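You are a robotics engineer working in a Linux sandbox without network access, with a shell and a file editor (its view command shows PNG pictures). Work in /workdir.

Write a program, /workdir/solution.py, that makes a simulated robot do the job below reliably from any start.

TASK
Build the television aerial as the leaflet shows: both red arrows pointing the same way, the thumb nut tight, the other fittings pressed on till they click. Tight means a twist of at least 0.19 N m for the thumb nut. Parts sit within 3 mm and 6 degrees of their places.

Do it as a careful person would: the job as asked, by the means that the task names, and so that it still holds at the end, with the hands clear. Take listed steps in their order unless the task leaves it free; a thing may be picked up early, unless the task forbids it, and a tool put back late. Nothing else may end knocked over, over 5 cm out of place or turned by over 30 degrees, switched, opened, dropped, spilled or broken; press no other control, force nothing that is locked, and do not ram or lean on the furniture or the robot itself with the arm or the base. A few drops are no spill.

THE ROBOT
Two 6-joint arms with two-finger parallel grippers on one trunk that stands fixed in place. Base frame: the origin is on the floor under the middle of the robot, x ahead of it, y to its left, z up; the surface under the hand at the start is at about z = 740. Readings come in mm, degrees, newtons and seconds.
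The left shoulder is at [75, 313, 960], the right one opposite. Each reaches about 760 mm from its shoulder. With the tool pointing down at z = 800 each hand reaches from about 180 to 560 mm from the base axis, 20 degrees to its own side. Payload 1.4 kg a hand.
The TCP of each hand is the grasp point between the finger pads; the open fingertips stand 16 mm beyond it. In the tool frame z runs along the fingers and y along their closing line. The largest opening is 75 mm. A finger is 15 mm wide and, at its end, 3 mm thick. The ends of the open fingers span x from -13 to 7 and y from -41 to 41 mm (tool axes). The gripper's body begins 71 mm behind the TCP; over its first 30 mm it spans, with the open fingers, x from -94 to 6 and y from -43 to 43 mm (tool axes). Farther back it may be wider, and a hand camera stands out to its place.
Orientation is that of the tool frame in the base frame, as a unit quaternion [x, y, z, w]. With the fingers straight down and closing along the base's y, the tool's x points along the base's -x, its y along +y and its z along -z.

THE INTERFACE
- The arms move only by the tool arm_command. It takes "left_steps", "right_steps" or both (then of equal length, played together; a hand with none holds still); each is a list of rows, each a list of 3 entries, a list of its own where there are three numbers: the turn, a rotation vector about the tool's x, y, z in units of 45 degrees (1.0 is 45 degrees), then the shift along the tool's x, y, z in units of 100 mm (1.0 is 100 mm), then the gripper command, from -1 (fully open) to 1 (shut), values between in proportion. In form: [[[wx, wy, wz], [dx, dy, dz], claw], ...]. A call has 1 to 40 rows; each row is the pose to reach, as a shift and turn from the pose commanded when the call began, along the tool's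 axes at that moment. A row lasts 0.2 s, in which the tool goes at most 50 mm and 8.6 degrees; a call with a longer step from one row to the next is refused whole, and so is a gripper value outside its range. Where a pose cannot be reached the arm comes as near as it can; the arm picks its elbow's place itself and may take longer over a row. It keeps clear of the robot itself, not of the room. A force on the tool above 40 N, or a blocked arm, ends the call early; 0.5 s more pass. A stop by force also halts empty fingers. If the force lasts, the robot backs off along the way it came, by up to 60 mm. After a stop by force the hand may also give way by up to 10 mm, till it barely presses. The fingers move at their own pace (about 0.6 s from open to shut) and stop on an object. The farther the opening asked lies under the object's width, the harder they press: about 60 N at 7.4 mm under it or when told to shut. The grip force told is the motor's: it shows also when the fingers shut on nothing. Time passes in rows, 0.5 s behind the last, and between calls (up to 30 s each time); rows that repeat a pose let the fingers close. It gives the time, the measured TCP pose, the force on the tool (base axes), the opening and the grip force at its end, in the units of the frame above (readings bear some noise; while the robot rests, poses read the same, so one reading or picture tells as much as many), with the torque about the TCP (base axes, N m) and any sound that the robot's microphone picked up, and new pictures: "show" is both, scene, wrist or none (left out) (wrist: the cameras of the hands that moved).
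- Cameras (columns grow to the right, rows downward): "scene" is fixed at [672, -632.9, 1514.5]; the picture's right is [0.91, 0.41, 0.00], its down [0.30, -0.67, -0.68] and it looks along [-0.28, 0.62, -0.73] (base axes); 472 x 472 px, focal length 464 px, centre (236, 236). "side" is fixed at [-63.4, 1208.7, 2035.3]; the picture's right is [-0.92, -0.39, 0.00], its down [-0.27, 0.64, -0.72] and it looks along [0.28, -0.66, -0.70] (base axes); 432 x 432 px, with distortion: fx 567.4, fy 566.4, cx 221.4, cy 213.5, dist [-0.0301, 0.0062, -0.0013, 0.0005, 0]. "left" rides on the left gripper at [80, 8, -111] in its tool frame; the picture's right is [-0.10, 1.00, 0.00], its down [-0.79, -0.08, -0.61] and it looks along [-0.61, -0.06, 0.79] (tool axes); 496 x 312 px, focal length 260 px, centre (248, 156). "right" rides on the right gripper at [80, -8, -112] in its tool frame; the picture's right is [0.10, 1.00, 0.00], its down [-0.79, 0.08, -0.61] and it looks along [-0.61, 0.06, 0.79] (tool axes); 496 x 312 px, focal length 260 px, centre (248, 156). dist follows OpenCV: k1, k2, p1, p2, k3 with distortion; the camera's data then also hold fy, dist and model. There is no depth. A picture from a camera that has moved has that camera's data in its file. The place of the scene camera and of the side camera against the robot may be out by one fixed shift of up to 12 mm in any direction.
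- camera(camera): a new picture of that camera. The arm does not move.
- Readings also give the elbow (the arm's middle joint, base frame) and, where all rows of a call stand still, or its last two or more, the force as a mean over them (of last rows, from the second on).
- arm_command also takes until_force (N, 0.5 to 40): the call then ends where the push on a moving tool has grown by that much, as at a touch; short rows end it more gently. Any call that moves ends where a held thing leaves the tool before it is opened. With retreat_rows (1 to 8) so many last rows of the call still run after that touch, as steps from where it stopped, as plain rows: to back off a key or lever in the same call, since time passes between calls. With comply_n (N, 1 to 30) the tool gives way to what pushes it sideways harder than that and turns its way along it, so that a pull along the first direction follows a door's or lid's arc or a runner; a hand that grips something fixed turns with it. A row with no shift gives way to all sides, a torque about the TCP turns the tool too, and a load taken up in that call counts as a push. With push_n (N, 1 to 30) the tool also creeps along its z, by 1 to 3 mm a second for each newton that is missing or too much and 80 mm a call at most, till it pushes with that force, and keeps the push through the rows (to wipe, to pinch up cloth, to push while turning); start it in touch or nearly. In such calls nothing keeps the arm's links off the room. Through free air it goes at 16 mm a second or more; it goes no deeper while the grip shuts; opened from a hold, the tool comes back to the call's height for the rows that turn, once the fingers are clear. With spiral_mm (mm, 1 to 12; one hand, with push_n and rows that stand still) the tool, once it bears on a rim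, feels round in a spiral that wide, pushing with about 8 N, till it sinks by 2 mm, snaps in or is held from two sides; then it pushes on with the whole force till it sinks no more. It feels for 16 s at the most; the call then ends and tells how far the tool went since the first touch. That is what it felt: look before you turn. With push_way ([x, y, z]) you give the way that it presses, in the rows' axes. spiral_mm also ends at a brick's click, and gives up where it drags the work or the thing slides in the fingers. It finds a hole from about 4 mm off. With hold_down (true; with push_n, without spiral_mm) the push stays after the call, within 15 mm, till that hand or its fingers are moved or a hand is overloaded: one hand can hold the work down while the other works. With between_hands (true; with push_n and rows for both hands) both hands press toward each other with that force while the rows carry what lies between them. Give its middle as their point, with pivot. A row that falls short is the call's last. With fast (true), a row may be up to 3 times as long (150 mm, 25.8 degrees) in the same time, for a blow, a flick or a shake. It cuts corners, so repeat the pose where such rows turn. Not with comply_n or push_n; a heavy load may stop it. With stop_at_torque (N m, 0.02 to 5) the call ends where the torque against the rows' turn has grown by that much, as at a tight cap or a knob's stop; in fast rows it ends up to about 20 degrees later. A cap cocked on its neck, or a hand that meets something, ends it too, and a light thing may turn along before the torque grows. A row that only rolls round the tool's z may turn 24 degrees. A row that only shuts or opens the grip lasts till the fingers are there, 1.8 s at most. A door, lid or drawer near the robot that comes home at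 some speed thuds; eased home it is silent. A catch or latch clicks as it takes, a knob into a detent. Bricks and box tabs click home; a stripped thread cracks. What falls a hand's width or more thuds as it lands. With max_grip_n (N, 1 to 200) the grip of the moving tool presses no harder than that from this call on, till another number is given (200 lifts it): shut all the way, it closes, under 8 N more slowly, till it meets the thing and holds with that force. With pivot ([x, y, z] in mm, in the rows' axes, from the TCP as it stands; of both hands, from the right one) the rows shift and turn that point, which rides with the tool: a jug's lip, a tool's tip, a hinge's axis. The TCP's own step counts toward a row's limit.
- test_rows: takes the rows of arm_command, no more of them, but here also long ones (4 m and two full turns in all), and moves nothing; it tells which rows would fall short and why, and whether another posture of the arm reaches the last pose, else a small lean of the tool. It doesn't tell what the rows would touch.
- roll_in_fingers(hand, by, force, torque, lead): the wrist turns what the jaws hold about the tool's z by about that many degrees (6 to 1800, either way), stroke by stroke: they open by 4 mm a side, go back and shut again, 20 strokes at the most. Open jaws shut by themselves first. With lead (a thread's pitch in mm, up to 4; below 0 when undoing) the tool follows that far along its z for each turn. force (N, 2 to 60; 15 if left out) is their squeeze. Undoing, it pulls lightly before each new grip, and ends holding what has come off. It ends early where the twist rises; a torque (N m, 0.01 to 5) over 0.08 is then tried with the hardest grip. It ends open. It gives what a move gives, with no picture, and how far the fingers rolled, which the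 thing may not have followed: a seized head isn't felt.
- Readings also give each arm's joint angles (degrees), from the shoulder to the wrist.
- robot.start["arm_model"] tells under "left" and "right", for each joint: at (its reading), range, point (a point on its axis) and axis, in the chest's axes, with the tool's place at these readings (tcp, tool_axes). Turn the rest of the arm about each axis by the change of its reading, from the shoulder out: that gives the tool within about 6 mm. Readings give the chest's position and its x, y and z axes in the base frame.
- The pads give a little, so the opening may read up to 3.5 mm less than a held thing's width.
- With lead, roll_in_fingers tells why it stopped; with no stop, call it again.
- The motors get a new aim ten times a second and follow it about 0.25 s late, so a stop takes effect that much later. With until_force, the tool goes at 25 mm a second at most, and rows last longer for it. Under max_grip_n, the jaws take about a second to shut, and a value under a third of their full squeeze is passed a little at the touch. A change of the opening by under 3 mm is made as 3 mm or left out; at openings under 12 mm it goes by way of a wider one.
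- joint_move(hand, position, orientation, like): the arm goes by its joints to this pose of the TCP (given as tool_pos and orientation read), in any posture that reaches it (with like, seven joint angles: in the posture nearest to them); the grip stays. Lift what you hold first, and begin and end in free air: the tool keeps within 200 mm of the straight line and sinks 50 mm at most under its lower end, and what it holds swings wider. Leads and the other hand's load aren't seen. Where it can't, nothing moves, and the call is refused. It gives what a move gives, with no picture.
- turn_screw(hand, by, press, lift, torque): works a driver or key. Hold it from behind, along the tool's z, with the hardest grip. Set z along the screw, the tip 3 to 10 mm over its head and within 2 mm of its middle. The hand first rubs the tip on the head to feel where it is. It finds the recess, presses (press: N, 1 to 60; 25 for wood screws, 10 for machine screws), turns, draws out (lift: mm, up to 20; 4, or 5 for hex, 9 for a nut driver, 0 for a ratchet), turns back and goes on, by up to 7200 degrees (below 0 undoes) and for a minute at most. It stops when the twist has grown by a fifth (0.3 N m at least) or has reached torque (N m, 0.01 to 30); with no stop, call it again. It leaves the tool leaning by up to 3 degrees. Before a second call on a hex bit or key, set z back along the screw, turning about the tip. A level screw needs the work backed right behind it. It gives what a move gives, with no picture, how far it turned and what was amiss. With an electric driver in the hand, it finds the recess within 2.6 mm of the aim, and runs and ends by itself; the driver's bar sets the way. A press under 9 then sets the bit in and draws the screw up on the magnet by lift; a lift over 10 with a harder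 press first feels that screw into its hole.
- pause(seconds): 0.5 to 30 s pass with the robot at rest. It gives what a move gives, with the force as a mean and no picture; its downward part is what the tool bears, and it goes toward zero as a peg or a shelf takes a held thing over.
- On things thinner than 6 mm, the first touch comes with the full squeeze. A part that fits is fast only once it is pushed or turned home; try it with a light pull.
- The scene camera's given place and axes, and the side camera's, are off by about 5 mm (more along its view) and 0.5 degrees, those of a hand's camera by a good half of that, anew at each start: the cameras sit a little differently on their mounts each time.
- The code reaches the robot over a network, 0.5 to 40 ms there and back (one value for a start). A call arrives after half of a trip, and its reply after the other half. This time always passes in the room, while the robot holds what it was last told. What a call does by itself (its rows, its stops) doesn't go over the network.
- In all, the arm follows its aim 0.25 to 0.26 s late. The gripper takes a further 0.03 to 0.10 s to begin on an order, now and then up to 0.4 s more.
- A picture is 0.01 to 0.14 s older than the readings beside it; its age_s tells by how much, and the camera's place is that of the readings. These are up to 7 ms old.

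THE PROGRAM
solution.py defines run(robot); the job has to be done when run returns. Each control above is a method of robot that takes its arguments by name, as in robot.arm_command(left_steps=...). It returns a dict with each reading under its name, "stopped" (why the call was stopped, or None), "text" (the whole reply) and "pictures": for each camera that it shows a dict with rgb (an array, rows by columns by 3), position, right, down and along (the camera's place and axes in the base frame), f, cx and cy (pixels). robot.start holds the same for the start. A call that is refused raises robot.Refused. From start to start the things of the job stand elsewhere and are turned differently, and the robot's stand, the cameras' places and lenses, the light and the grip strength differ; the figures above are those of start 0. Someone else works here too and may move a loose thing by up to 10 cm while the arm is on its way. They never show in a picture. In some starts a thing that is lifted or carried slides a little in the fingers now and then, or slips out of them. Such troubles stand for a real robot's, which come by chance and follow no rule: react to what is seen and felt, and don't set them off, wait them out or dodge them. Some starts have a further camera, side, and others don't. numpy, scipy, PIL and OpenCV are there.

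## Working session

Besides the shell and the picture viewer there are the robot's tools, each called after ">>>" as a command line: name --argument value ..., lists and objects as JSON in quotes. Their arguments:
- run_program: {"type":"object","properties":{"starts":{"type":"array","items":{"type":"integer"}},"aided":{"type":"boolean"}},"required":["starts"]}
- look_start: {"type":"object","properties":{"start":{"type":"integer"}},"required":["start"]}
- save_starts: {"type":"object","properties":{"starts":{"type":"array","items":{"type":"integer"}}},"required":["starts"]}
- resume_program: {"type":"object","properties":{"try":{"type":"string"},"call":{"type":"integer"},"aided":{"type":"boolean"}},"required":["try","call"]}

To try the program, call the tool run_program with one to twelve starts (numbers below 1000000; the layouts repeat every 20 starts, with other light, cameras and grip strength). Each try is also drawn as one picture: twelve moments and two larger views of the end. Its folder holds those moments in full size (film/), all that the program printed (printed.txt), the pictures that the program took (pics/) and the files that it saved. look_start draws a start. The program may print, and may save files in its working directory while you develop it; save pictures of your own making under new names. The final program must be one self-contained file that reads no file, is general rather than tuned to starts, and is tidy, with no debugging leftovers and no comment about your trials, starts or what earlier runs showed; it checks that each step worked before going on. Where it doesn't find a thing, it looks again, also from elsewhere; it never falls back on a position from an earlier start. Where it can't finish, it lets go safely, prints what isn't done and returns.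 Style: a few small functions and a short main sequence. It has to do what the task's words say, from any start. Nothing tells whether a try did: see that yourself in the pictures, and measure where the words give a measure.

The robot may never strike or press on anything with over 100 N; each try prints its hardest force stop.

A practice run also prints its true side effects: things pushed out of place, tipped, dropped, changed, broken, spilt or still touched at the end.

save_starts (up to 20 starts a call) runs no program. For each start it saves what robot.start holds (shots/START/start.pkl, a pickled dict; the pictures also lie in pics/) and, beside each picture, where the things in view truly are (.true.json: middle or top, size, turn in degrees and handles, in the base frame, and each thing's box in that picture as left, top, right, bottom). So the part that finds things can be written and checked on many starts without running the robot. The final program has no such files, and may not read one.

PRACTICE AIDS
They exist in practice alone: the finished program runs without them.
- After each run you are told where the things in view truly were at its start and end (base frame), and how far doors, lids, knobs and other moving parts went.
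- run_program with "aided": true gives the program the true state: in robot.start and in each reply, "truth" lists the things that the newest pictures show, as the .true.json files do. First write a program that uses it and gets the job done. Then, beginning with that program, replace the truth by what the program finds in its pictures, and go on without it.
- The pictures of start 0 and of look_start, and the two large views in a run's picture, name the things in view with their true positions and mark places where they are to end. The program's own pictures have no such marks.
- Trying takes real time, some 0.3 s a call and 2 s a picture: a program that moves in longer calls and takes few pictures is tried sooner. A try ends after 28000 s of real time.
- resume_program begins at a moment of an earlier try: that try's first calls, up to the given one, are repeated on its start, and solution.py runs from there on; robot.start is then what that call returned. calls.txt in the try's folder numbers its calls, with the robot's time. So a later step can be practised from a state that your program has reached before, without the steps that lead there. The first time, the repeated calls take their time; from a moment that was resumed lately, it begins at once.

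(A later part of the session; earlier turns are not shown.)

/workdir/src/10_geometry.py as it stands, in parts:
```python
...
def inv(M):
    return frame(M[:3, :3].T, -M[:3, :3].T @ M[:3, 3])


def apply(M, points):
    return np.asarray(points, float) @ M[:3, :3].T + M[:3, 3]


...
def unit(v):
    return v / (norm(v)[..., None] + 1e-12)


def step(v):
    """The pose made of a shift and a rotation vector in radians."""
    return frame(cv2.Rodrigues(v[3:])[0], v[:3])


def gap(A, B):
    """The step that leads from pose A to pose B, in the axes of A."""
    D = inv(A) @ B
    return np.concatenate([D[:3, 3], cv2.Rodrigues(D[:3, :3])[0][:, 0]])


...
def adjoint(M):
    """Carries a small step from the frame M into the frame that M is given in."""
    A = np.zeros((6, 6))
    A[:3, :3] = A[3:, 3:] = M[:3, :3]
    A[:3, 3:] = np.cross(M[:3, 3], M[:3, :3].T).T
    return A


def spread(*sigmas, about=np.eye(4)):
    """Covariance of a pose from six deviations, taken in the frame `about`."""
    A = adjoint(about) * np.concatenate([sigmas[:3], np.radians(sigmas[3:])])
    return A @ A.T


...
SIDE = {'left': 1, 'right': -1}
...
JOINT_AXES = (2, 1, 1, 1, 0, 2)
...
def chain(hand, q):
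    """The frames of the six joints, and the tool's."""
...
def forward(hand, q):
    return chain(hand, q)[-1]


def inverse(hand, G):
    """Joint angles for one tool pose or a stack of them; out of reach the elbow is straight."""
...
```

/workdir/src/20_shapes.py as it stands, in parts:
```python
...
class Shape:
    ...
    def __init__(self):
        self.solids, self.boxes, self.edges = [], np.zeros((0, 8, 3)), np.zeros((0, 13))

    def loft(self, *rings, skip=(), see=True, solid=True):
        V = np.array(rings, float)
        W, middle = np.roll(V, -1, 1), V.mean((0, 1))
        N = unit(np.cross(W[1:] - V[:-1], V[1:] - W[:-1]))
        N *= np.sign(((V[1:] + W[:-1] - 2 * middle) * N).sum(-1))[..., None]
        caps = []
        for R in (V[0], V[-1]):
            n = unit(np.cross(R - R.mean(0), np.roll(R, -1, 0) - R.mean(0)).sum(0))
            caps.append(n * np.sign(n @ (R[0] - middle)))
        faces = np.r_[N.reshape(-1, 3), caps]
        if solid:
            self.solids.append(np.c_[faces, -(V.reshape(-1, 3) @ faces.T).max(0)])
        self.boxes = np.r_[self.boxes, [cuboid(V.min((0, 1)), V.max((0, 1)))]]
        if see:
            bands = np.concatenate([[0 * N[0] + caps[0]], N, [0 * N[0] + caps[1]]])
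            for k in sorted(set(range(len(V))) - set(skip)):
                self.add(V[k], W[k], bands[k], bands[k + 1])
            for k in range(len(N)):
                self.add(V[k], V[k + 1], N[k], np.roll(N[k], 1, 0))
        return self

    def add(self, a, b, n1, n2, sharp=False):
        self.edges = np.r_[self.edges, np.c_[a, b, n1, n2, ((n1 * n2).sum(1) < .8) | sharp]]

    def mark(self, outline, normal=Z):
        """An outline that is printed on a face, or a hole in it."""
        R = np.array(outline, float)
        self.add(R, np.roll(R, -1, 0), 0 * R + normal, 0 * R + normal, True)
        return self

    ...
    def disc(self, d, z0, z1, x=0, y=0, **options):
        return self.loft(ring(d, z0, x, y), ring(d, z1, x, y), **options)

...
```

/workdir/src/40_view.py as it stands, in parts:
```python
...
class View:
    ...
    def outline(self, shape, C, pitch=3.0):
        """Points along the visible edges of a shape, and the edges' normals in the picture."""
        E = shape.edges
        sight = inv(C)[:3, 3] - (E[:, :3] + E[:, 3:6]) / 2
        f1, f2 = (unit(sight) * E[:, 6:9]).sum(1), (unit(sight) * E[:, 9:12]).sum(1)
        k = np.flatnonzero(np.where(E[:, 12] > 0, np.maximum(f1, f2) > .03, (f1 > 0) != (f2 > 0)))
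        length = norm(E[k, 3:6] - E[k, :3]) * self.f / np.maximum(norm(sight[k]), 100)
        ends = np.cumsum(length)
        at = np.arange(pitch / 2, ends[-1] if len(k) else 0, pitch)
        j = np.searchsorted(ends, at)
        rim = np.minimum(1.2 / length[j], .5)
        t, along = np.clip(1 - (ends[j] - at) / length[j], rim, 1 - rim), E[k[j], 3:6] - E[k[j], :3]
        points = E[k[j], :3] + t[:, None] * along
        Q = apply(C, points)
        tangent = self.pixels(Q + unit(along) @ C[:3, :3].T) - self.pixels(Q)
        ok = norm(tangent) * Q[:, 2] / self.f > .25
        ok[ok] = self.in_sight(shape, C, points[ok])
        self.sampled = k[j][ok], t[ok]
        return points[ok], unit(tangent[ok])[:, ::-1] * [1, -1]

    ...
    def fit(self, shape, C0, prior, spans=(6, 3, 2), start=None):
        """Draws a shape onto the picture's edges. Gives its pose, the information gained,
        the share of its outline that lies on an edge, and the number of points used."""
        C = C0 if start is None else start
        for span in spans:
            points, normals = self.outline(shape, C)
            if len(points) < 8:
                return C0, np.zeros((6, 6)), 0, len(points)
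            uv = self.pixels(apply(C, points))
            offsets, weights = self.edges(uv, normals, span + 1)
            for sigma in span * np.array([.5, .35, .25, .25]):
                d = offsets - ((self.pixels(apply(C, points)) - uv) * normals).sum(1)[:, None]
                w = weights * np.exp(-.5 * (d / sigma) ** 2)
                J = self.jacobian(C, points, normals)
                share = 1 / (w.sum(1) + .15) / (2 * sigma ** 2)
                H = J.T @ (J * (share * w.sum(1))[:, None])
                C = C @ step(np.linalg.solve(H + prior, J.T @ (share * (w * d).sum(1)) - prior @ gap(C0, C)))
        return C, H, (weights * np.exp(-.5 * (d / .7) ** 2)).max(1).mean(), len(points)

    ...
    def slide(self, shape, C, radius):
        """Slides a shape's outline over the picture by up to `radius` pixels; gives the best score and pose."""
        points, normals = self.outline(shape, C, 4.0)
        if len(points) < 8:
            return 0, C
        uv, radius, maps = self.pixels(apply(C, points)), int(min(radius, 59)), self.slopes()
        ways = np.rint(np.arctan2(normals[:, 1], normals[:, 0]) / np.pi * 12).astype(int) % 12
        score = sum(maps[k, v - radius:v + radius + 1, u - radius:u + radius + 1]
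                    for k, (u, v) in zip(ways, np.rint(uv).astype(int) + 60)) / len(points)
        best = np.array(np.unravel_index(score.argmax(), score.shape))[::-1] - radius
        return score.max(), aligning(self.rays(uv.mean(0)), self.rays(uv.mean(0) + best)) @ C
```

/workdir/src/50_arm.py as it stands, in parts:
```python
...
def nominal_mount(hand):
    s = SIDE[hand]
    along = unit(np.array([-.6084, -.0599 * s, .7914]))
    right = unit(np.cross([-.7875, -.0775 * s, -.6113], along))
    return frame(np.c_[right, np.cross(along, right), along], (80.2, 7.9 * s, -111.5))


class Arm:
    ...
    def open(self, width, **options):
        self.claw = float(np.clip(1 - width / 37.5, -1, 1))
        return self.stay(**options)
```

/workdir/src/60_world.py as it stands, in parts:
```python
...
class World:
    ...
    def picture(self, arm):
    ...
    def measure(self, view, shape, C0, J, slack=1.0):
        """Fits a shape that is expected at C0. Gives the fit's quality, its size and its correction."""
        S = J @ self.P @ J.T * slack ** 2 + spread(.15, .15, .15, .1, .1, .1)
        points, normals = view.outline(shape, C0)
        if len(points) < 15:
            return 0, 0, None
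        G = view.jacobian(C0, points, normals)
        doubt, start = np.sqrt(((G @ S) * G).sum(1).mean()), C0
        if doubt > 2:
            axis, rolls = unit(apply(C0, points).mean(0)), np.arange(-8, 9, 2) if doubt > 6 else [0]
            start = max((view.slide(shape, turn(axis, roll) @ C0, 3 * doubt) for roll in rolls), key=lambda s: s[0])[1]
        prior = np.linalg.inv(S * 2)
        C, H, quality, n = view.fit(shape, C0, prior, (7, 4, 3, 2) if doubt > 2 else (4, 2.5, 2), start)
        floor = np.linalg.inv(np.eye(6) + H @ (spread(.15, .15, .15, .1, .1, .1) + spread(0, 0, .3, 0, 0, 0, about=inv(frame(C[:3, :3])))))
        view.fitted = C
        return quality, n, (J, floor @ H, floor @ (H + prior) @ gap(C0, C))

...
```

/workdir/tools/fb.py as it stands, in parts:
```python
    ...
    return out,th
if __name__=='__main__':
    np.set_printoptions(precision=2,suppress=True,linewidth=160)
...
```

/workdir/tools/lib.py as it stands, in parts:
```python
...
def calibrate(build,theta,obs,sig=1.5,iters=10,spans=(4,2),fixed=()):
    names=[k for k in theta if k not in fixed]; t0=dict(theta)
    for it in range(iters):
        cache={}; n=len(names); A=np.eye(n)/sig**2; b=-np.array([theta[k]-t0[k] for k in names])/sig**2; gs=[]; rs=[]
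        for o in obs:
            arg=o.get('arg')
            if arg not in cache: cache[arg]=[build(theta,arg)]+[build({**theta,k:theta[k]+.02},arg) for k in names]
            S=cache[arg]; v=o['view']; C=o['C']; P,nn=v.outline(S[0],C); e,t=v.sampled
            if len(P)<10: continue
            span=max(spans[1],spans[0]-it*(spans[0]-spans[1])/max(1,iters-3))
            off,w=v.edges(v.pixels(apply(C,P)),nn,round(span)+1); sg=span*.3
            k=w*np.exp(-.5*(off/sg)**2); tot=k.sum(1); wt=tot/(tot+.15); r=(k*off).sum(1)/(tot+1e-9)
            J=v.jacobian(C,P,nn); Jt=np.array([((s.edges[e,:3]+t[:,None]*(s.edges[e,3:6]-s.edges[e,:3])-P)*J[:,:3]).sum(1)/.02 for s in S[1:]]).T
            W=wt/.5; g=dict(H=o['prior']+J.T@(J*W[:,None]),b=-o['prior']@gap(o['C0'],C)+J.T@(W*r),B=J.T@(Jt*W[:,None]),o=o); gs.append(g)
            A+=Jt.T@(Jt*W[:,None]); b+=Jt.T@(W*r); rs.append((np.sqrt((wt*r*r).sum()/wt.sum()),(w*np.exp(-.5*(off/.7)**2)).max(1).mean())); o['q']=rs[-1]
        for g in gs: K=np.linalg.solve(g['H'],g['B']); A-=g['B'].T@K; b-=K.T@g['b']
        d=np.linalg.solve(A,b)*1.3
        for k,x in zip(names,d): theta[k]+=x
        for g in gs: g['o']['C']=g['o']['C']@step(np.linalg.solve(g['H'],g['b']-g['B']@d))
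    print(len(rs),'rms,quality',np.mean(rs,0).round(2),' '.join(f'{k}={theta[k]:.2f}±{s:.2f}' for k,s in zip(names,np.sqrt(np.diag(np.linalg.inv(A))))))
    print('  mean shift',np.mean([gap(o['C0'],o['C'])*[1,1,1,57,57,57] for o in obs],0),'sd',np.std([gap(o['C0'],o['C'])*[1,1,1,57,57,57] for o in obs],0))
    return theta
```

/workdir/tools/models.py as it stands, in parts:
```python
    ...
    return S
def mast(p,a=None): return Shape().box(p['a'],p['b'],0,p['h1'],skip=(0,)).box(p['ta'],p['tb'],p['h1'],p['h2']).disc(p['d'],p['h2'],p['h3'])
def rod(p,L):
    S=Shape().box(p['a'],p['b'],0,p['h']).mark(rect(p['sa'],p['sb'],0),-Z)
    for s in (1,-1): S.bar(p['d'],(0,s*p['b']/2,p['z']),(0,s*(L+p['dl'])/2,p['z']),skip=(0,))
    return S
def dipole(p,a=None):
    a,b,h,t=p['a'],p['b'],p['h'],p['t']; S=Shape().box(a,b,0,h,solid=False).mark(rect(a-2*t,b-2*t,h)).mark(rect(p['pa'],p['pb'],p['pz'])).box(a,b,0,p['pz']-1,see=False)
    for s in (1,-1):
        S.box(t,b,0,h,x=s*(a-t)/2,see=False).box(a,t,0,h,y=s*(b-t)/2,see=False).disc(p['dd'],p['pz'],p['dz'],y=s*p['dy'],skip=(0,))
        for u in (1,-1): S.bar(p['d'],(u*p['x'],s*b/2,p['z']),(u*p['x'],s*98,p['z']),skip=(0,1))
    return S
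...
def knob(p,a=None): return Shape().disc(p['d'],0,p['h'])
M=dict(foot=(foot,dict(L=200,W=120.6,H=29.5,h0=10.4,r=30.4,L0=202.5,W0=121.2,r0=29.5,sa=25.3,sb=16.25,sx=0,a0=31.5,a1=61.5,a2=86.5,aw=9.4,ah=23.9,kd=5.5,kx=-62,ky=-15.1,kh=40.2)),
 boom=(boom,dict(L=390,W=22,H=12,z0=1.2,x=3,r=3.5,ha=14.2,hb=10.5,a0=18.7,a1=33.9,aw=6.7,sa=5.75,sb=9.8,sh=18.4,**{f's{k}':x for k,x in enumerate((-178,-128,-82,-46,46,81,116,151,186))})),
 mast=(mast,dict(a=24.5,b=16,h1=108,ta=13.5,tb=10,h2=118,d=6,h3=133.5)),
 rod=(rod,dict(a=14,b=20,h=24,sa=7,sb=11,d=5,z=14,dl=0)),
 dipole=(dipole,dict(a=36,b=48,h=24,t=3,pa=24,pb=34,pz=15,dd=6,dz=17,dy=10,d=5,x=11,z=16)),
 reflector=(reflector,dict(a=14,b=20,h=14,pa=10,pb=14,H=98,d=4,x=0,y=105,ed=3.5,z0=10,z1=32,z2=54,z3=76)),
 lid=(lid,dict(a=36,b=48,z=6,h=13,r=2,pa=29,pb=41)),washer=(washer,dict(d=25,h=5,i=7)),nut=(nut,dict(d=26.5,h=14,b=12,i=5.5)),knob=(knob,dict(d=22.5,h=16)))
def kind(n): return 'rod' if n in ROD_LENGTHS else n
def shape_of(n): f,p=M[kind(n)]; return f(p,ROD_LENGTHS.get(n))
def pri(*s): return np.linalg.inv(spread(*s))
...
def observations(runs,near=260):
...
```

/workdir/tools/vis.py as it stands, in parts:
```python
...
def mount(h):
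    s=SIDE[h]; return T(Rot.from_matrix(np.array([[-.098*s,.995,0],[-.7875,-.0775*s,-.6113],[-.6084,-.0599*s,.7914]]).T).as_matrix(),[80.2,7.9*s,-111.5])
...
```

View /workdir/v/a.png

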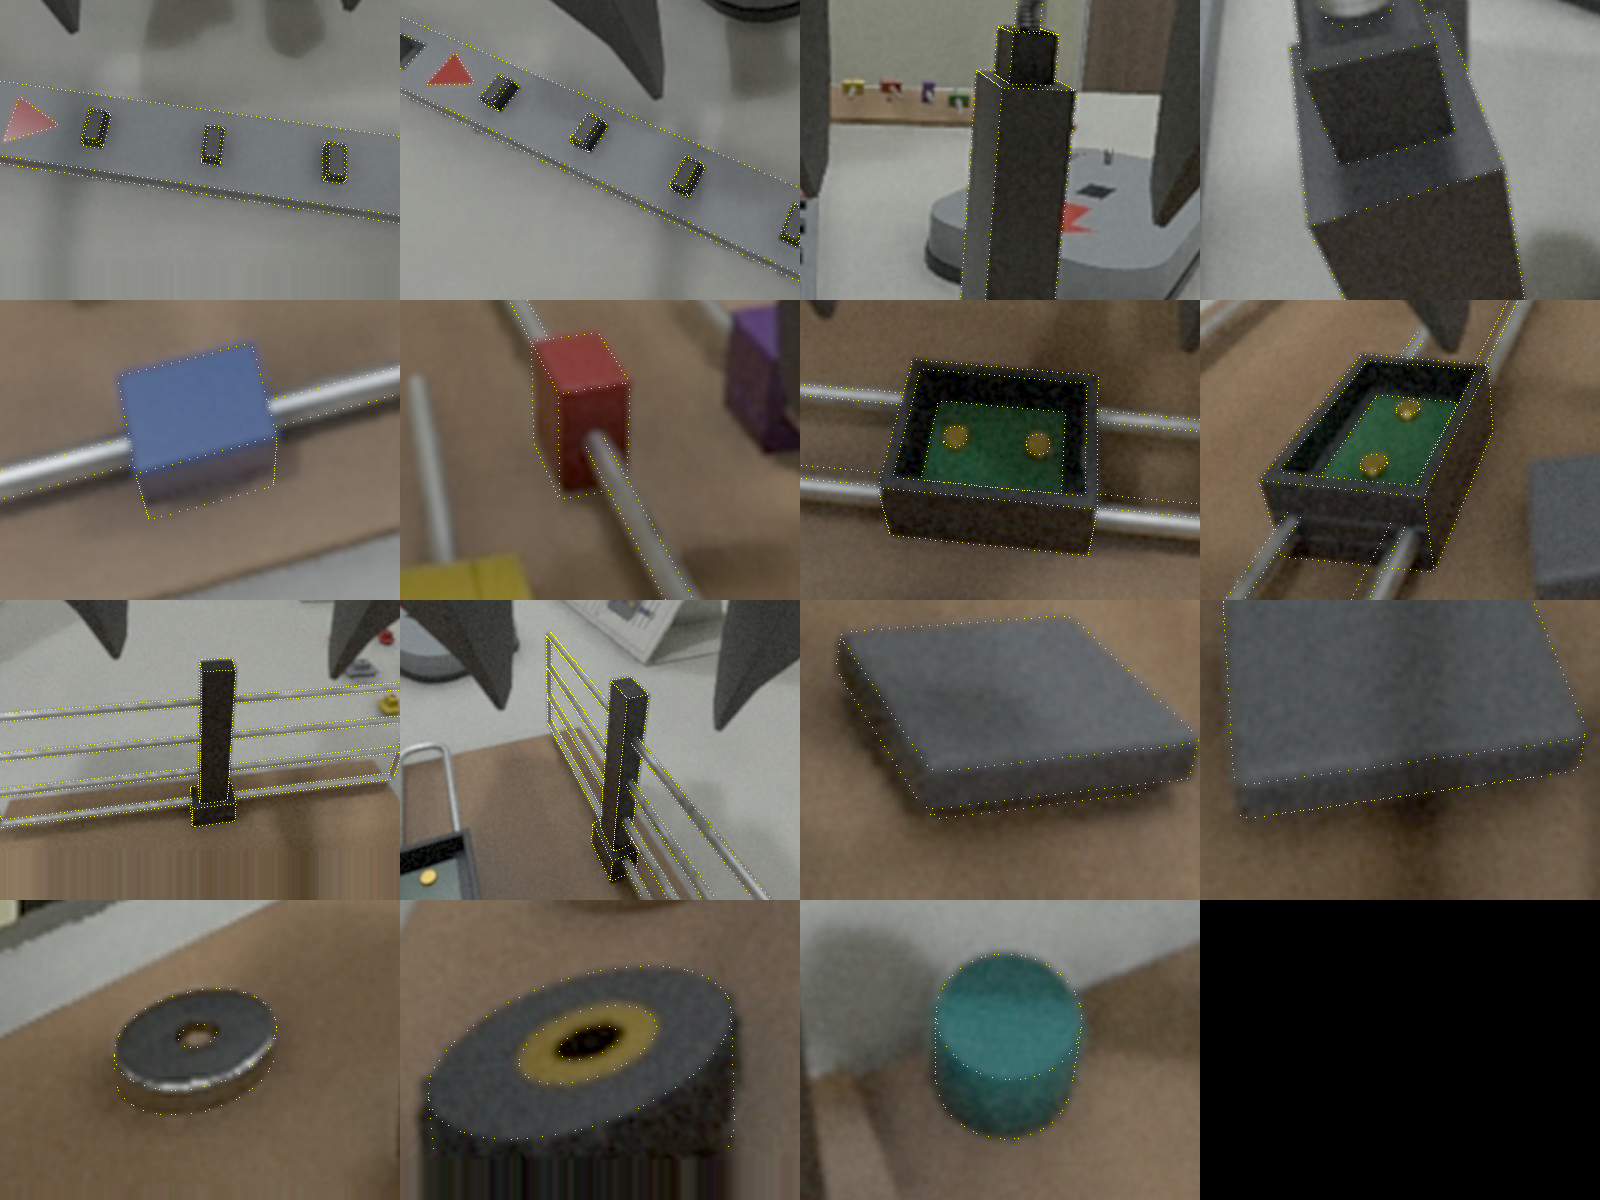

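```bash
cd /workdir; python - <<'E'
s=open('src/20_shapes.py').read()
s=s.replace("np.zeros((0, 13))","np.zeros((0, 14))").replace("see=True, solid=True):","see=1.0, solid=True):")
s=s.replace("self.add(V[k], W[k], bands[k], bands[k + 1])","self.add(V[k], W[k], bands[k], bands[k + 1], see)").replace("self.add(V[k], V[k + 1], N[k], np.roll(N[k], 1, 0))","self.add(V[k], V[k + 1], N[k], np.roll(N[k], 1, 0), see)")
s=s.replace("""    def add(self, a, b, n1, n2, sharp=False):
        self.edges = np.r_[self.edges, np.c_[a, b, n1, n2, ((n1 * n2).sum(1) < .8) | sharp]]""","""    def add(self, a, b, n1, n2, weight, sharp=False):
        self.edges = np.r_[self.edges, np.c_[a, b, n1, n2, ((n1 * n2).sum(1) < .8) | sharp, np.full(len(a), weight)]]""")
s=s.replace("def mark(self, outline, normal=Z):","def mark(self, outline, normal=Z, see=1.0):").replace("0 * R + normal, True)","0 * R + normal, see, True)").replace("see=False","see=0")
open('src/20_shapes.py','w').write(s)
s=open('src/40_view.py').read()
s=s.replace("""        return points[ok], unit(tangent[ok])[:, ::-1] * [1, -1]""","""        return points[ok], unit(tangent[ok])[:, ::-1] * [1, -1], E[k[j][ok], 13]""")
s=s.replace("edges' normals in the picture.","edges' normals in the picture, and their weights.").replace("shape, and the edges'","shape, the edges'")
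s=s.replace("            points, normals = self.outline(shape, C)\n","            points, normals, trust = self.outline(shape, C)\n").replace("share = 1 / (w.sum(1) + .15)","share = trust ** 2 / (w.sum(1) + .15)")
s=s.replace("return C, H, (weights * np.exp(-.5 * (d / .7) ** 2)).max(1).mean(), len(points)","return C, H, np.average((weights * np.exp(-.5 * (d / .7) ** 2)).max(1), weights=trust), trust.sum()")
s=s.replace("points, normals = self.outline(shape, C, 4.0)","points, normals, trust = self.outline(shape, C, 4.0)")
s=s.replace("""        score = sum(maps[k, v - radius:v + radius + 1, u - radius:u + radius + 1]
                    for k, (u, v) in zip(ways, np.rint(uv).astype(int) + 60)) / len(points)""","""        score = sum(t * maps[k, v - radius:v + radius + 1, u - radius:u + radius + 1]
                    for t, k, (u, v) in zip(trust, ways, np.rint(uv).astype(int) + 60)) / trust.sum()""")
open('src/40_view.py','w').write(s)
s=open('src/60_world.py').read(); s=s.replace("points, normals = view.outline(shape, C0)","points, normals, _ = view.outline(shape, C0)").replace("see=False","see=0"); open('src/60_world.py','w').write(s)
s=open('tools/lib.py').read(); s=s.replace("P,nn=v.outline(S[0],C)","P,nn,tr=v.outline(S[0],C)").replace("W=wt/.5;","W=wt/.5*tr**2;"); open('tools/lib.py','w').write(s)
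s=open('tools/models.py').read()
s=s.replace("p['z']),skip=(0,))","p['z']),skip=(0,),see=.2)").replace("skip=(0,1))","skip=(0,1),see=.2)").replace(".disc(p['d'],p['h2'],p['h3'])",".disc(p['d'],p['h2'],p['h3'],see=.4)")
s=s.replace("a=24.5,b=16,h1=108,ta=13.5,tb=10,h2=118,d=6,h3=133.5","a=24.5,b=15.5,h1=109,ta=13.7,tb=9.7,h2=119.5,d=5.5,h3=133.5").replace("d=5,z=14,dl=0","d=4.5,z=13,dl=0").replace("t=3,pa=24,pb=34,pz=15,dd=6,dz=17,dy=10,d=5,x=11,z=16","t=2.8,pa=22,pb=33,pz=16,dd=6,dz=18,dy=10,d=4.5,x=11.4,z=15")
s=s.replace("a=14,b=20,h=14,pa=10,pb=14,H=98,d=4,x=0,y=105,ed=3.5,z0=10,z1=32,z2=54,z3=76","a=14,b=23,h=14.5,pa=9.5,pb=15,H=98,d=4,x=0,y=105.4,ed=3.2,z0=12,z1=34,z2=56,z3=78").replace("d=26.5,h=14,b=12,i=5.5","d=26.2,h=14,b=12,i=5.3").replace("d=22.5,h=16","d=22,h=16").replace("d=25,h=5,i=7","d=25,h=4.6,i=6").replace("pa=29,pb=41","pa=28,pb=40")
s=s.replace("L=200,W=120.6,H=29.5,h0=10.4,r=30.4,L0=202.5,W0=121.2,r0=29.5,sa=25.3,sb=16.25","L=200,W=120.3,H=29.5,h0=10,r=30.3,L0=200,W0=120.6,r0=30.2,sa=25.2,sb=16.05").replace("ha=14.2,hb=10.5,a0=18.7,a1=33.9,aw=6.7,sa=5.75,sb=9.8","ha=14.6,hb=10.7,a0=18.7,a1=33.7,aw=6.9,sa=5.6,sb=9.5")
open('tools/models.py','w').write(s)
E
cat > tools/armfit.py <<'E'
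from models import *
MASS=[(1,[0,0,130],1.3),(2,[-55,0,130],1.0),(3,[-20,0,40],.5),(4,[0,0,30],.4),(5,[0,0,90],.7)]
def gravity(h,q):
    F=chain(h,q); return np.array([sum(m*9.81*np.cross(apply(F[k],c)-F[j][:3,3],-Z)@F[j][:3,JOINT_AXES[j]]/1000 for k,c,m in MASS if k>=j) for j in range(6)])
def basis(kind,h,q,way):
    B=[np.eye(6)*3]
    if 'g' in kind: B.append(np.diag(gravity(h,q)/[1,6,4,1,1,1])*2)
    if 'b' in kind: B.append(np.diag(way)*.5)
    if 's' in kind: B.append(np.diag(np.sign(gravity(h,q))*[0,0,0,1,1,1])*.5)
    if 'e' in kind: B+= [np.diag(np.sin(np.radians(q))),np.diag(np.cos(np.radians(q)))]
    if 'l' in kind: B.append(np.diag(q-[0,15,100,50,0,0])/60)
    return np.hstack(B)
def solve(obs,h,kind,play=.1,verbose=False):
    views={}
    for o in obs:
        if o['view'].r['hand']==h: views.setdefault(id(o['view']),[]).append(o)
    views=list(views.values()); names=sorted({o['name'] for V in views for o in V}); mount0=views[-1][0]['view'].r['mount']; mount=mount0.copy(); O={o['name']:o['O'].copy() for V in views for o in V}; O0=dict(O)
    nb=basis(kind,h,np.zeros(6)+20,np.zeros(6)).shape[1]; ng=30 if 'k' in kind else 0; n=nb+6+6*len(names)+ng; th=np.zeros(nb); pl=np.zeros((len(views),6)); kk=np.zeros(ng); prev=None
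    for V in views:
        r=V[0]['view'].r; r['way']=np.sign(r['read']-prev) if prev is not None else np.zeros(6); prev=r['read']
    for it in range(6):
        A=np.zeros((n,n)); b=np.zeros(n); A[:nb,:nb]=np.eye(nb); b[:nb]=-th; pm=pri(1,1,1,.3,.3,.3); A[nb:nb+6,nb:nb+6]=pm; b[nb:nb+6]=-pm@gap(mount0,mount); R=[]; ll=0
        for j,k in enumerate(names):
            s=slice(nb+6+6*j,nb+12+6*j); pp=pri(.5,.5,.5,.5,.5,.5); A[s,s]=pp; b[s]=-pp@gap(O0[k],O[k])
        for V in views:
            r=V[0]['view'].r; B=basis(kind,h,r['read'],r['way']); F=chain(h,r['read']+B@th); cam=F[6]@mount; Js=[]; rs=[]; Ns=[]; Jq=[]
            for o in V:
                k=o['name']; j=names.index(k); J=np.zeros((6,n)); back=inv(O[k]); Q=-np.radians(np.transpose([adjoint(back@f)[:,3+a] for f,a in zip(F,JOINT_AXES)]))
                J[:,:nb]=Q@B; J[:,nb:nb+6]=-adjoint(back@cam); J[:,nb+6+6*j:nb+12+6*j]=np.eye(6)
                res=gap(inv(cam)@O[k],o['C']); N=np.linalg.inv(o['H']+pri(5,5,5,3,3,3))+spread(.2,.2,.2,.2,.2,.2)
                S=N+Q@Q.T*play**2; c=res@np.linalg.solve(S,res)
                Js.append(J); rs.append(res); Ns.append(N*(1+(it>1)*c/15)); Jq.append(Q); R.append((k,gap(o['C'],inv(cam)@O[k]),c,apply(cam@o['C'],[0,0,0])-O[k][:3,3],r,o))
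            J,res,Q=np.vstack(Js),np.concatenate(rs),np.vstack(Jq); S=Q@Q.T*play**2
            for i,N in enumerate(Ns): S[6*i:6*i+6,6*i:6*i+6]+=N
            W=np.linalg.inv(S); A+=J.T@W@J; b+=J.T@W@res
        d=np.linalg.solve(A,b); th+=d[:nb]; mount=mount@step(d[nb:nb+6])
        for j,k in enumerate(names): O[k]=O[k]@step(d[nb+6+6*j:nb+12+6*j])
    big=[x for x in R if x[0] in('foot','boom')]
    print(h,kind,'views',len(views),'median chi2 %.1f'%np.median([x[2] for x in R]),'big %.1f'%np.median([x[2] for x in big]),'pos',np.median(np.abs([x[3] for x in R]),0),'th',(th.reshape(-1,6)*np.array([3]+[2 if c=='g' else 1 for c in kind.replace('e','ee')])[:,None]).round(1).tolist())
    return R
if __name__=='__main__':
  for run in sys.argv[1:] if (sys:=__import__('sys')) else ():
    obs=[o for o in observations([run]) if o['q0']>.5 and o['n']>25]
    for o in obs: o['C'],o['H'],o['q0'],o['n']=o['view'].fit(shape_of(o['name']),o['C'],pri(9,9,9,3,3,3),(3,2))
    for h in SIDE:
        for k in ('','g','b','s','e','l','gs','gb'): R=solve(obs,h,k)
E
cd tools; python armfit.py 008_start3 008_start4
```

```text
left  views 22 median chi2 16.7 big 9.4 pos [1.66 1.99 2.  ] th [[0.6, 0.3, 0.4, -0.6, 1.1, 1.7]]
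left g views 22 median chi2 15.6 big 8.3 pos [1.67 1.69 1.64] th [[0.6, -1.0, 0.5, -0.2, 1.2, 1.7], [0.0, 0.6, -0.1, 0.5, 1.0, -0.0]]
left b views 22 median chi2 14.5 big 7.7 pos [1.41 1.46 2.01] th [[0.5, 0.3, 0.3, -0.5, 1.1, 1.7], [-0.3, -0.0, -0.1, -0.2, -0.0, 0.0]]
left s views 22 median chi2 16.0 big 11.0 pos [1.42 1.67 2.08] th [[0.6, 0.2, 0.4, -0.5, 1.1, 1.7], [0.0, 0.0, 0.0, 0.2, 0.2, -0.1]]
left e views 22 median chi2 13.8 big 8.4 pos [1.65 1.65 1.62] th [[0.8, -0.9, 0.4, -0.0, 1.9, 1.7], [-0.5, 1.1, -0.3, -0.4, -0.7, 0.0], [-0.4, 0.5, 0.2, 0.5, -0.8, -0.2]]
left l views 22 median chi2 14.4 big 7.9 pos [1.57 1.82 1.76] th [[0.3, -0.1, 0.1, -0.0, 1.1, 1.7], [-0.6, 0.8, -0.1, -0.5, -0.6, 0.0]]
left gs views 22 median chi2 15.8 big 7.9 pos [1.74 1.78 1.68] th [[0.6, -1.0, 0.4, -0.1, 1.2, 1.7], [0.0, 0.6, -0.1, 0.5, 0.6, -0.0], [0.0, 0.0, 0.0, 0.0, 0.2, -0.0]]
left gb views 22 median chi2 14.1 big 8.0 pos [1.66 1.63 1.77] th [[0.6, -1.0, 0.3, -0.0, 1.2, 1.7], [0.0, 0.6, -0.1, 0.4, 1.3, -0.0], [-0.3, -0.0, -0.0, -0.2, 0.2, 0.0]]
right  views 37 median chi2 31.8 big 23.6 pos [1.86 2.43 2.5 ] th [[0.9, -2.0, 4.9, -7.2, 0.6, -0.3]]
right g views 37 median chi2 27.3 big 16.8 pos [1.53 2.4  2.37] th [[1.0, -4.2, 5.0, -5.8, 0.7, -0.3], [0.0, 1.3, -0.6, 0.8, 2.5, 0.0]]
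right b views 37 median chi2 29.1 big 24.6 pos [1.65 2.07 2.39] th [[1.0, -2.1, 4.8, -7.0, 0.7, -0.2], [0.1, 0.1, -0.2, -0.2, -0.4, -0.1]]
right s views 37 median chi2 29.0 big 28.0 pos [1.83 2.14 2.61] th [[0.9, -2.1, 4.8, -7.0, 0.6, -0.2], [0.0, 0.0, 0.0, -0.1, 0.3, 0.2]]
right e views 37 median chi2 19.7 big 13.9 pos [1.53 1.37 2.23] th [[0.5, -3.2, 4.4, -3.5, 0.3, -0.3], [1.5, 2.2, 0.2, -2.0, -1.1, 0.0], [-0.0, -0.7, -0.4, -1.7, 0.3, -0.4]]
right l views 37 median chi2 21.1 big 15.4 pos [1.5  1.65 2.18] th [[0.5, -3.2, 4.7, -6.1, 0.6, -0.4], [1.4, 2.2, 0.3, 0.2, -0.9, 0.1]]
right gs views 37 median chi2 27.9 big 17.7 pos [1.8  2.34 2.27] th [[1.0, -4.3, 5.2, -5.9, 0.7, -0.2], [0.0, 1.3, -0.7, 1.4, 2.4, 0.0], [0.0, 0.0, 0.0, -0.4, 0.0, 0.2]]
right gb views 37 median chi2 23.8 big 19.6 pos [1.67 2.19 2.34] th [[1.0, -4.2, 4.9, -5.8, 0.7, -0.3], [0.0, 1.2, -0.5, 0.7, 2.3, 0.0], [0.1, -0.0, -0.1, -0.2, -0.1, -0.1]]
left  views 19 median chi2 85.5 big 16.6 pos [2.91 3.85 2.26] th [[2.7, 2.2, -2.8, 4.2, 3.2, -0.1]]
left g views 19 median chi2 80.8 big 18.7 pos [2.84 3.84 1.7 ] th [[2.8, 3.7, -4.1, 4.0, 3.3, 0.0], [0.0, -1.2, 1.2, 0.3, 1.3, -0.0]]
left b views 19 median chi2 74.6 big 22.8 pos [3.16 3.38 2.06] th [[2.6, 2.0, -3.1, 4.6, 3.2, -0.2], [-0.4, -0.3, -0.5, -0.4, -1.5, -0.0]]
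left s views 19 median chi2 59.1 big 26.5 pos [3.23 3.7  2.3 ] th [[2.7, 1.8, -2.9, 4.6, 3.4, 0.1], [0.0, 0.0, 0.0, 0.2, 1.2, -0.2]]
left e views 19 median chi2 27.1 big 18.5 pos [2.05 2.36 1.62] th [[2.1, 2.5, -4.1, 4.1, 5.3, -0.3], [-2.3, -1.9, 1.6, -0.3, -1.0, -0.1], [-0.5, 0.6, 0.4, 0.4, -2.4, 0.1]]
left l views 19 median chi2 24.9 big 19.5 pos [1.7  2.76 1.55] th [[1.6, 2.6, -2.6, 4.0, 3.1, -0.4], [-2.4, -2.2, -1.0, -0.7, -1.1, -0.0]]
left gs views 19 median chi2 60.5 big 24.8 pos [2.42 3.62 1.41] th [[2.7, 3.5, -4.0, 4.0, 3.4, 0.1], [0.0, -1.1, 1.2, 0.3, -0.4, -0.0], [0.0, 0.0, 0.0, 0.0, 1.2, -0.1]]
left gb views 19 median chi2 84.7 big 29.4 pos [3.39 3.06 1.52] th [[2.6, 3.7, -4.2, 4.0, 3.3, -0.0], [0.0, -1.3, 1.3, 0.3, 0.1, -0.0], [-0.4, 0.0, -0.4, -0.4, -1.3, -0.0]]
right  views 12 median chi2 9.9 big 9.9 pos [1.16 1.13 2.01] th [[0.7, -0.7, 2.0, -3.8, -0.7, -3.5]]
right g views 12 median chi2 6.4 big 6.6 pos [0.77 0.75 0.47] th [[0.7, -2.4, 2.4, -3.3, -0.7, -3.5], [0.0, 0.8, -0.5, 0.9, 1.2, -0.0]]
right b views 12 median chi2 10.5 big 10.8 pos [1.03 1.09 1.92] th [[0.7, -0.8, 2.1, -3.9, -0.7, -3.4], [-0.1, -0.0, -0.3, -0.3, -0.2, 0.1]]
right s views 12 median chi2 8.6 big 11.5 pos [1.48 0.9  1.78] th [[0.6, -0.8, 1.8, -3.6, -0.7, -3.4], [0.0, 0.0, 0.0, 0.4, 0.4, -0.3]]
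right e views 12 median chi2 5.7 big 5.7 pos [0.64 0.92 0.68] th [[0.7, -1.6, 1.8, -2.4, -0.0, -3.6], [0.2, 0.8, 0.2, -1.3, -0.5, 0.1], [-0.3, -0.0, 0.3, 0.3, -0.8, 0.3]]
right l views 12 median chi2 5.8 big 5.8 pos [0.68 0.79 0.55] th [[0.5, -1.4, 1.9, -3.2, -0.7, -3.5], [0.3, 0.6, -0.5, -1.1, -0.6, 0.1]]
right gs views 12 median chi2 5.5 big 5.7 pos [0.85 0.74 0.62] th [[0.7, -2.4, 2.4, -3.3, -0.5, -3.3], [0.0, 0.8, -0.5, 0.3, -0.1, -0.0], [0.0, 0.0, 0.0, 0.4, 0.6, -0.3]]
right gb views 12 median chi2 6.2 big 7.1 pos [0.91 0.75 0.5 ] th [[0.7, -2.4, 2.5, -3.3, -0.7, -3.4], [0.0, 0.8, -0.5, 0.8, 1.2, -0.0], [-0.0, 0.0, -0.0, -0.2, 0.0, 0.1]]
```

```bash
cd /workdir/tools; cat > /tmp/h.py <<'E'
import sys; sys.path.insert(0,'/workdir/tools')
from armfit import *
np.set_printoptions(precision=1)
for run,h in (('008_start3','right'),('008_start4','left')):
    obs=[o for o in observations([run]) if o['q0']>.55 and o['n']>25 and o['view'].r['hand']==h]; views={}
    for o in obs: o['C'],o['H'],o['q0'],o['n']=o['view'].fit(shape_of(o['name']),o['C'],pri(9,9,9,3,3,3),(3,2)); views.setdefault(id(o['view']),[]).append(o)
    mount=obs[-1]['view'].r['mount']; print(run,h,gap(nominal_mount(h),mount)*[1,1,1,57,57,57])
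    for V in views.values():
        r=V[0]['view'].r; tool=r['camera']@inv(mount); A=pri(9,9,9,3,3,3); b=np.zeros(6)
        for o in V:
            J=-adjoint(inv(o['O'])@tool); W=np.linalg.inv(np.linalg.inv(o['H']+pri(20,20,20,20,20,20))+spread(.4,.4,.4,.3,.3,.4))
            A=A+J.T@W@J; b+=J.T@W@gap(inv(tool@mount)@o['O'],o['C'])
        tool=tool@step(np.linalg.solve(A,b)); sd=np.sqrt(np.diag(np.linalg.inv(A)))*[1,1,1,57,57,57]; read=forward(h,r['read'])
        if sd[3:].max()>1.: continue
        e=gap(read,tool); print('%-9s'%r['tag'],r['read'].round().astype(int),'dq',inverse(h,tool)-r['read'],'world',read[:3,:3]@e[:3],read[:3,:3]@e[3:]*57.3,'sd %.1f %.1f'%(sd[:3].max(),sd[3:].max()))
E
python /tmp/h.py
```

```text
008_start3 right [-0.9 -1.2  7.8  0.2 -0.4 -0.4]
foot      [ 36  15 108  37 -16 -36] dq [ 2.1 -4.4  4.6 -5.5  1.9  0.8] world [-4.1  7.5  8.9] [ 1.9 -5.   0.7] sd 0.8 0.2
foot      [53 25 95 50 18 50] dq [ 2.6 -3.1  3.7 -4.6  1.7  1.6] world [-7.7 12.   5.8] [ 2.8 -3.8  0.8] sd 1.1 0.4
foot      [ 31  40  83  60  -6 107] dq [ 1.8 -4.8  6.7 -7.   1.6  0.8] world [-5.1  7.5  5. ] [ 1.3 -5.1  1. ] sd 0.6 0.3
foot      [ 56  55  61  79  37 106] dq [ 2.3 -2.4  3.9 -4.4  0.8  2.3] world [-8.2 14.7  1. ] [ 2.9 -3.3  0.7] sd 0.7 0.4
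foot      [  33   45   72   71  -25 -101] dq [ 1.8 -4.8  7.1 -7.6  1.5  1.2] world [-3.6  8.8  3.2] [ 1.5 -4.9  0.9] sd 0.6 0.2
foot      [  50   35   90   57    3 -114] dq [ 2.5 -3.1  4.3 -5.4  1.3  1.7] world [-7.6 12.2  5.9] [ 2.6 -3.8  0.7] sd 0.6 0.2
mast      [ 19  -3 119  70  23  96] dq [ 2.1 -4.3  3.4 -3.3  0.9  1.5] world [-0.9  5.6  1.5] [ 0.7 -4.9  0.9] sd 1.3 0.9
mast      [ 16 -19 133  47   6  16] dq [ 3.3 -5.7  2.7 -1.8  3.1  2.9] world [-3.2  5.2  8. ] [-0.1 -5.5 -0.5] sd 1.3 1.0
mast      [ 28  14 125  48   3 -45] dq [ 2.3 -4.3  4.5 -5.6  0.2  0.9] world [-1.8  9.4 -1.6] [ 2.4 -4.9  1.4] sd 0.5 0.2
mast      [ 19   6 131  51  23  96] dq [ 2.4 -4.6  4.3 -4.   1.3  1.7] world [-1.6  5.4  1.7] [ 0.4 -5.2  1. ] sd 0.5 0.2
mast      [-12  -4 145  39 -41 -84] dq [-0.9 -5.9  3.9 -2.3  0.7 -2.3] world [-2.7 -4.8  3. ] [-2.  -5.5  0.8] sd 0.5 0.2
washer    [   1  -19  141   64  -11 -103] dq [-8.4 -5.4  6.7 -5.3 -5.1 -7.6] world [ -3.1  -5.7 -15.5] [ 5.3 -6.1 -1.4] sd 1.4 0.7
washer    [  6   0 129  61  -2   7] dq [ 0.8 -6.4  5.  -4.9  0.6  0.1] world [-1.2  0.3 -3.7] [ 0.  -6.4  0.8] sd 0.8 0.4
washer    [ 22 -15 122  81   8 114] dq [ 3.1 -4.3  2.4 -2.7  0.9  2.4] world [-1.1  7.   1.8] [ 1.  -5.   0.8] sd 2.4 1.0
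nut       [-19  15 133  41  -2  13] dq [-1.7 -5.7  5.4 -6.2 -0.5 -3.3] world [-0.9 -6.8 -1.2] [-1.4 -6.5  1.6] sd 0.6 0.5
nut       [-21  32 117  54  -5  10] dq [-1.7 -4.1  6.2 -8.6 -1.2 -4.7] world [ -1.5  -5.8 -10.7] [ 0.  -7.4  2.3] sd 0.6 0.6
nut       [-15 -12 147  41   4  31] dq [ 1.2 -7.1  5.7 -5.3  2.2  1.7] world [ 0.1 -2.2 -4.1] [-3.6 -6.1 -0.8] sd 0.6 0.3
knob      [ 13  19 122  34   4  29] dq [ 0.6 -4.9  5.2 -5.4  0.6 -0.2] world [-1.1  1.2  4.3] [ 0.6 -5.1  0.7] sd 0.4 0.3
knob      [ 19  17 126  33  -8 -40] dq [ 1.5 -4.5  4.9 -5.5  0.9  0.5] world [-0.8  4.6  3.6] [ 0.9 -5.1  0.9] sd 0.3 0.1
knob      [ 41  30 120  44  16 -62] dq [ 2.5 -3.6  4.9 -6.3  0.2  1.8] world [-5.5  9.8 -1.3] [ 3.3 -4.5  0.9] sd 0.4 0.3
knob      [ 47  20 116  64  37 114] dq [ 3.1 -2.5  3.7 -4.2  0.5  4. ] world [-5.8 11.2 -3.3] [ 3.1 -4.6  0.2] sd 1.0 0.5
lid       [  1  15 129  42  24  92] dq [ 0.6 -5.1  4.3 -3.8  0.2 -0.4] world [-1.4  2.   6.7] [-0.1 -4.4  0.9] sd 0.4 0.2
lid       [ -4  16 128  30  -1  -3] dq [ 0.8 -5.3  6.  -6.3  1.3 -0. ] world [-1.5 -0.2  2.6] [-1.6 -5.6  0.6] sd 0.4 0.2
lid       [ -14   13  131   45  -26 -104] dq [-0.1 -6.   5.7 -5.5  1.2 -0.7] world [-2.  -3.3  3.6] [-2.5 -5.7  0.7] sd 0.3 0.2
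lid       [-26   9 141  30 -41 -84] dq [-1.6 -4.6  3.7 -2.3  0.5 -3.5] world [-3.9 -6.9  4.7] [-3.1 -4.7  1.1] sd 0.6 0.3
dipole    [-23  18 129  30 -41 -79] dq [-2.3 -3.5  4.2 -3.5 -0.6 -2.8] world [-5.3 -9.   3.6] [-1.5 -4.4 -0.2] sd 2.2 0.9
dipole    [ -5  26 112  36  -2  -4] dq [-0.2 -4.3  4.6 -4.4  0.2 -1.2] world [-1.3 -2.3  6.3] [-0.7 -4.1  1. ] sd 0.5 0.3
dipole    [-12  24 115  49   8 109] dq [ 3.1 -6.3  6.6 -6.2  4.7  1.9] world [-1.2  2.6  8. ] [-5.9 -5.3  1.6] sd 0.4 0.3
dipole    [ 14  30 106  61  37 110] dq [ 1.2 -3.7  4.2 -4.4  0.2  1.1] world [0.  5.8 3.3] [ 0.7 -4.5  0.4] sd 0.4 0.2
reflector [-1 37 86 62 24 90] dq [ 0.2 -2.5  3.9 -4.7  0.1 -0.8] world [2.  1.  0.1] [-0.1 -3.   1. ] sd 0.7 0.4
reflector [-10  28  99  47 -24 -67] dq [-2.  -5.1  5.4 -4.1 -1.4 -3.9] world [-3.9 -9.6 10.5] [-0.1 -5.5  1.7] sd 0.8 0.4
reflector [ -3  17 111  32   5  12] dq [-0.2 -5.4  5.3 -4.8 -0.2 -1.5] world [-3.8 -1.6 11.3] [-0.7 -4.8  1.3] sd 1.0 0.4
foot      [ 40  27 103  31  -8 -17] dq [ 1.8 -3.9  4.7 -5.6  1.6  0.4] world [-3.9  7.3  8.5] [ 2.1 -4.5  0.8] sd 0.6 0.2
survey    [-4 16 93 88 -1 -6] dq [-0.6 -4.9  4.6 -5.4  0.  -1.3] world [-0.  -3.4 -3.6] [-0.1 -5.6  0.7] sd 2.0 0.7
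survey    [-7 12 91 81 -1 -6] dq [ 0.5 -3.7  3.5 -4.4  0.6 -1.2] world [ 2.5 -1.  -0.3] [-1.1 -4.5  1.7] sd 2.5 1.0
008_start4 left [ 0.5 -1.4  1.1 -0.2  0.1 -0.1]
foot      [-29  12 112  37  18  43] dq [ 2.7  2.3 -2.9  5.   3.2  1.1] world [-1.2 10.  -1.4] [-0.6  4.8  0.8] sd 0.8 0.2
foot      [-49  16 106  39 -20 -44] dq [ 2.8  0.6 -0.2  2.3  3.1  1.2] world [ 0.4 14.7 -5.6] [0.5 4.  0.8] sd 1.0 0.4
foot      [ -38   37   83   61  -11 -111] dq [ 2.4  1.5 -2.6  3.9  2.7  0.6] world [ 1.4 11.1  0.8] [-0.4  4.   1.9] sd 0.6 0.2
foot      [ -56   42   83   61  -42 -102] dq [ 2.6  0.6 -0.9  2.3  2.6  1.3] world [ 3.9 15.3 -3.7] [0.8 3.8 1.9] sd 0.7 0.4
foot      [-42  34  90  58   7 110] dq [ 2.5  1.8 -2.8  4.7  2.2  0.4] world [ 1.3 13.4 -1. ] [0.7 4.1 2.2] sd 0.5 0.2
foot      [-24  37  90  57  37 100] dq [ 2.3  2.5 -4.4  6.1  2.3  0.7] world [2.6 9.5 4.6] [-0.7  4.4  2. ] sd 0.6 0.2
boom      [ 16  21 137  34  11 -39] dq [ 1.6  2.5 -3.3  3.6  3.8 -0.8] world [ 7.4 -3.8  5.9] [-4.2  1.9  3.2] sd 1.4 1.0
boom      [-15  10 142  28   2 -58] dq [ 2.1  1.1 -1.6  2.2  1.9  0.1] world [1.6 2.1 2.7] [-1.4  2.1  2. ] sd 0.6 0.3
boom      [-32  15 135  29   2 -74] dq [ 2.6  1.2 -1.5  2.9  1.3  0.3] world [2.4 7.9 1.1] [0.2 2.8 2.3] sd 0.4 0.2
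boom      [-48  31 110  38   2 -60] dq [ 3.1  1.2 -1.6  3.5  1.7  0.7] world [ 5.9 13.   1. ] [1.1 3.4 2.4] sd 0.4 0.2
boom      [-53  36 101  40   2 -80] dq [ 3.   1.2 -1.5  3.8  1.6  0.8] world [ 7.5 15.4 -0.6] [1.7 3.4 2.2] sd 0.6 0.3
yellow    [  18   16  133   36  -42 -102] dq [-0.   1.1 -2.6  3.4  4.5 -0.4] world [  5.2 -11.2  -2. ] [-4.7  0.2  0.7] sd 1.0 0.7
red       [  28   22  119   42  -27 -106] dq [ 0.9  1.9 -3.8  4.9  5.4 -1.6] world [ 6.  -8.8  1.1] [-5.7 -0.5  2.9] sd 0.9 0.5
green     [  21   23  118   39  -12 -111] dq [ 0.5  1.8 -3.9  4.9  4.2 -1.8] world [ 5.7 -7.3  4.8] [-4.8  0.8  2.5] sd 0.9 0.5
green     [ 11  15 130  10 -16 -28] dq [ 0.2  1.8 -3.6  6.2  2.5 -1.9] world [-2.4 -7.9 -1.7] [-3.8  3.3  1. ] sd 1.2 0.8
blue      [ 22  -5 143  41 -27 -96] dq [ 0.3  1.7 -2.3  3.1  4.5 -0.3] world [  3.3 -11.8   0.4] [-5.1  0.6  0.6] sd 1.0 0.6
foot      [ -21   26  113   32   16 -110] dq [ 2.5  1.8 -2.9  4.7  2.7  0.4] world [3.  9.8 1.5] [-1.3  4.2  1.7] sd 0.6 0.3
```

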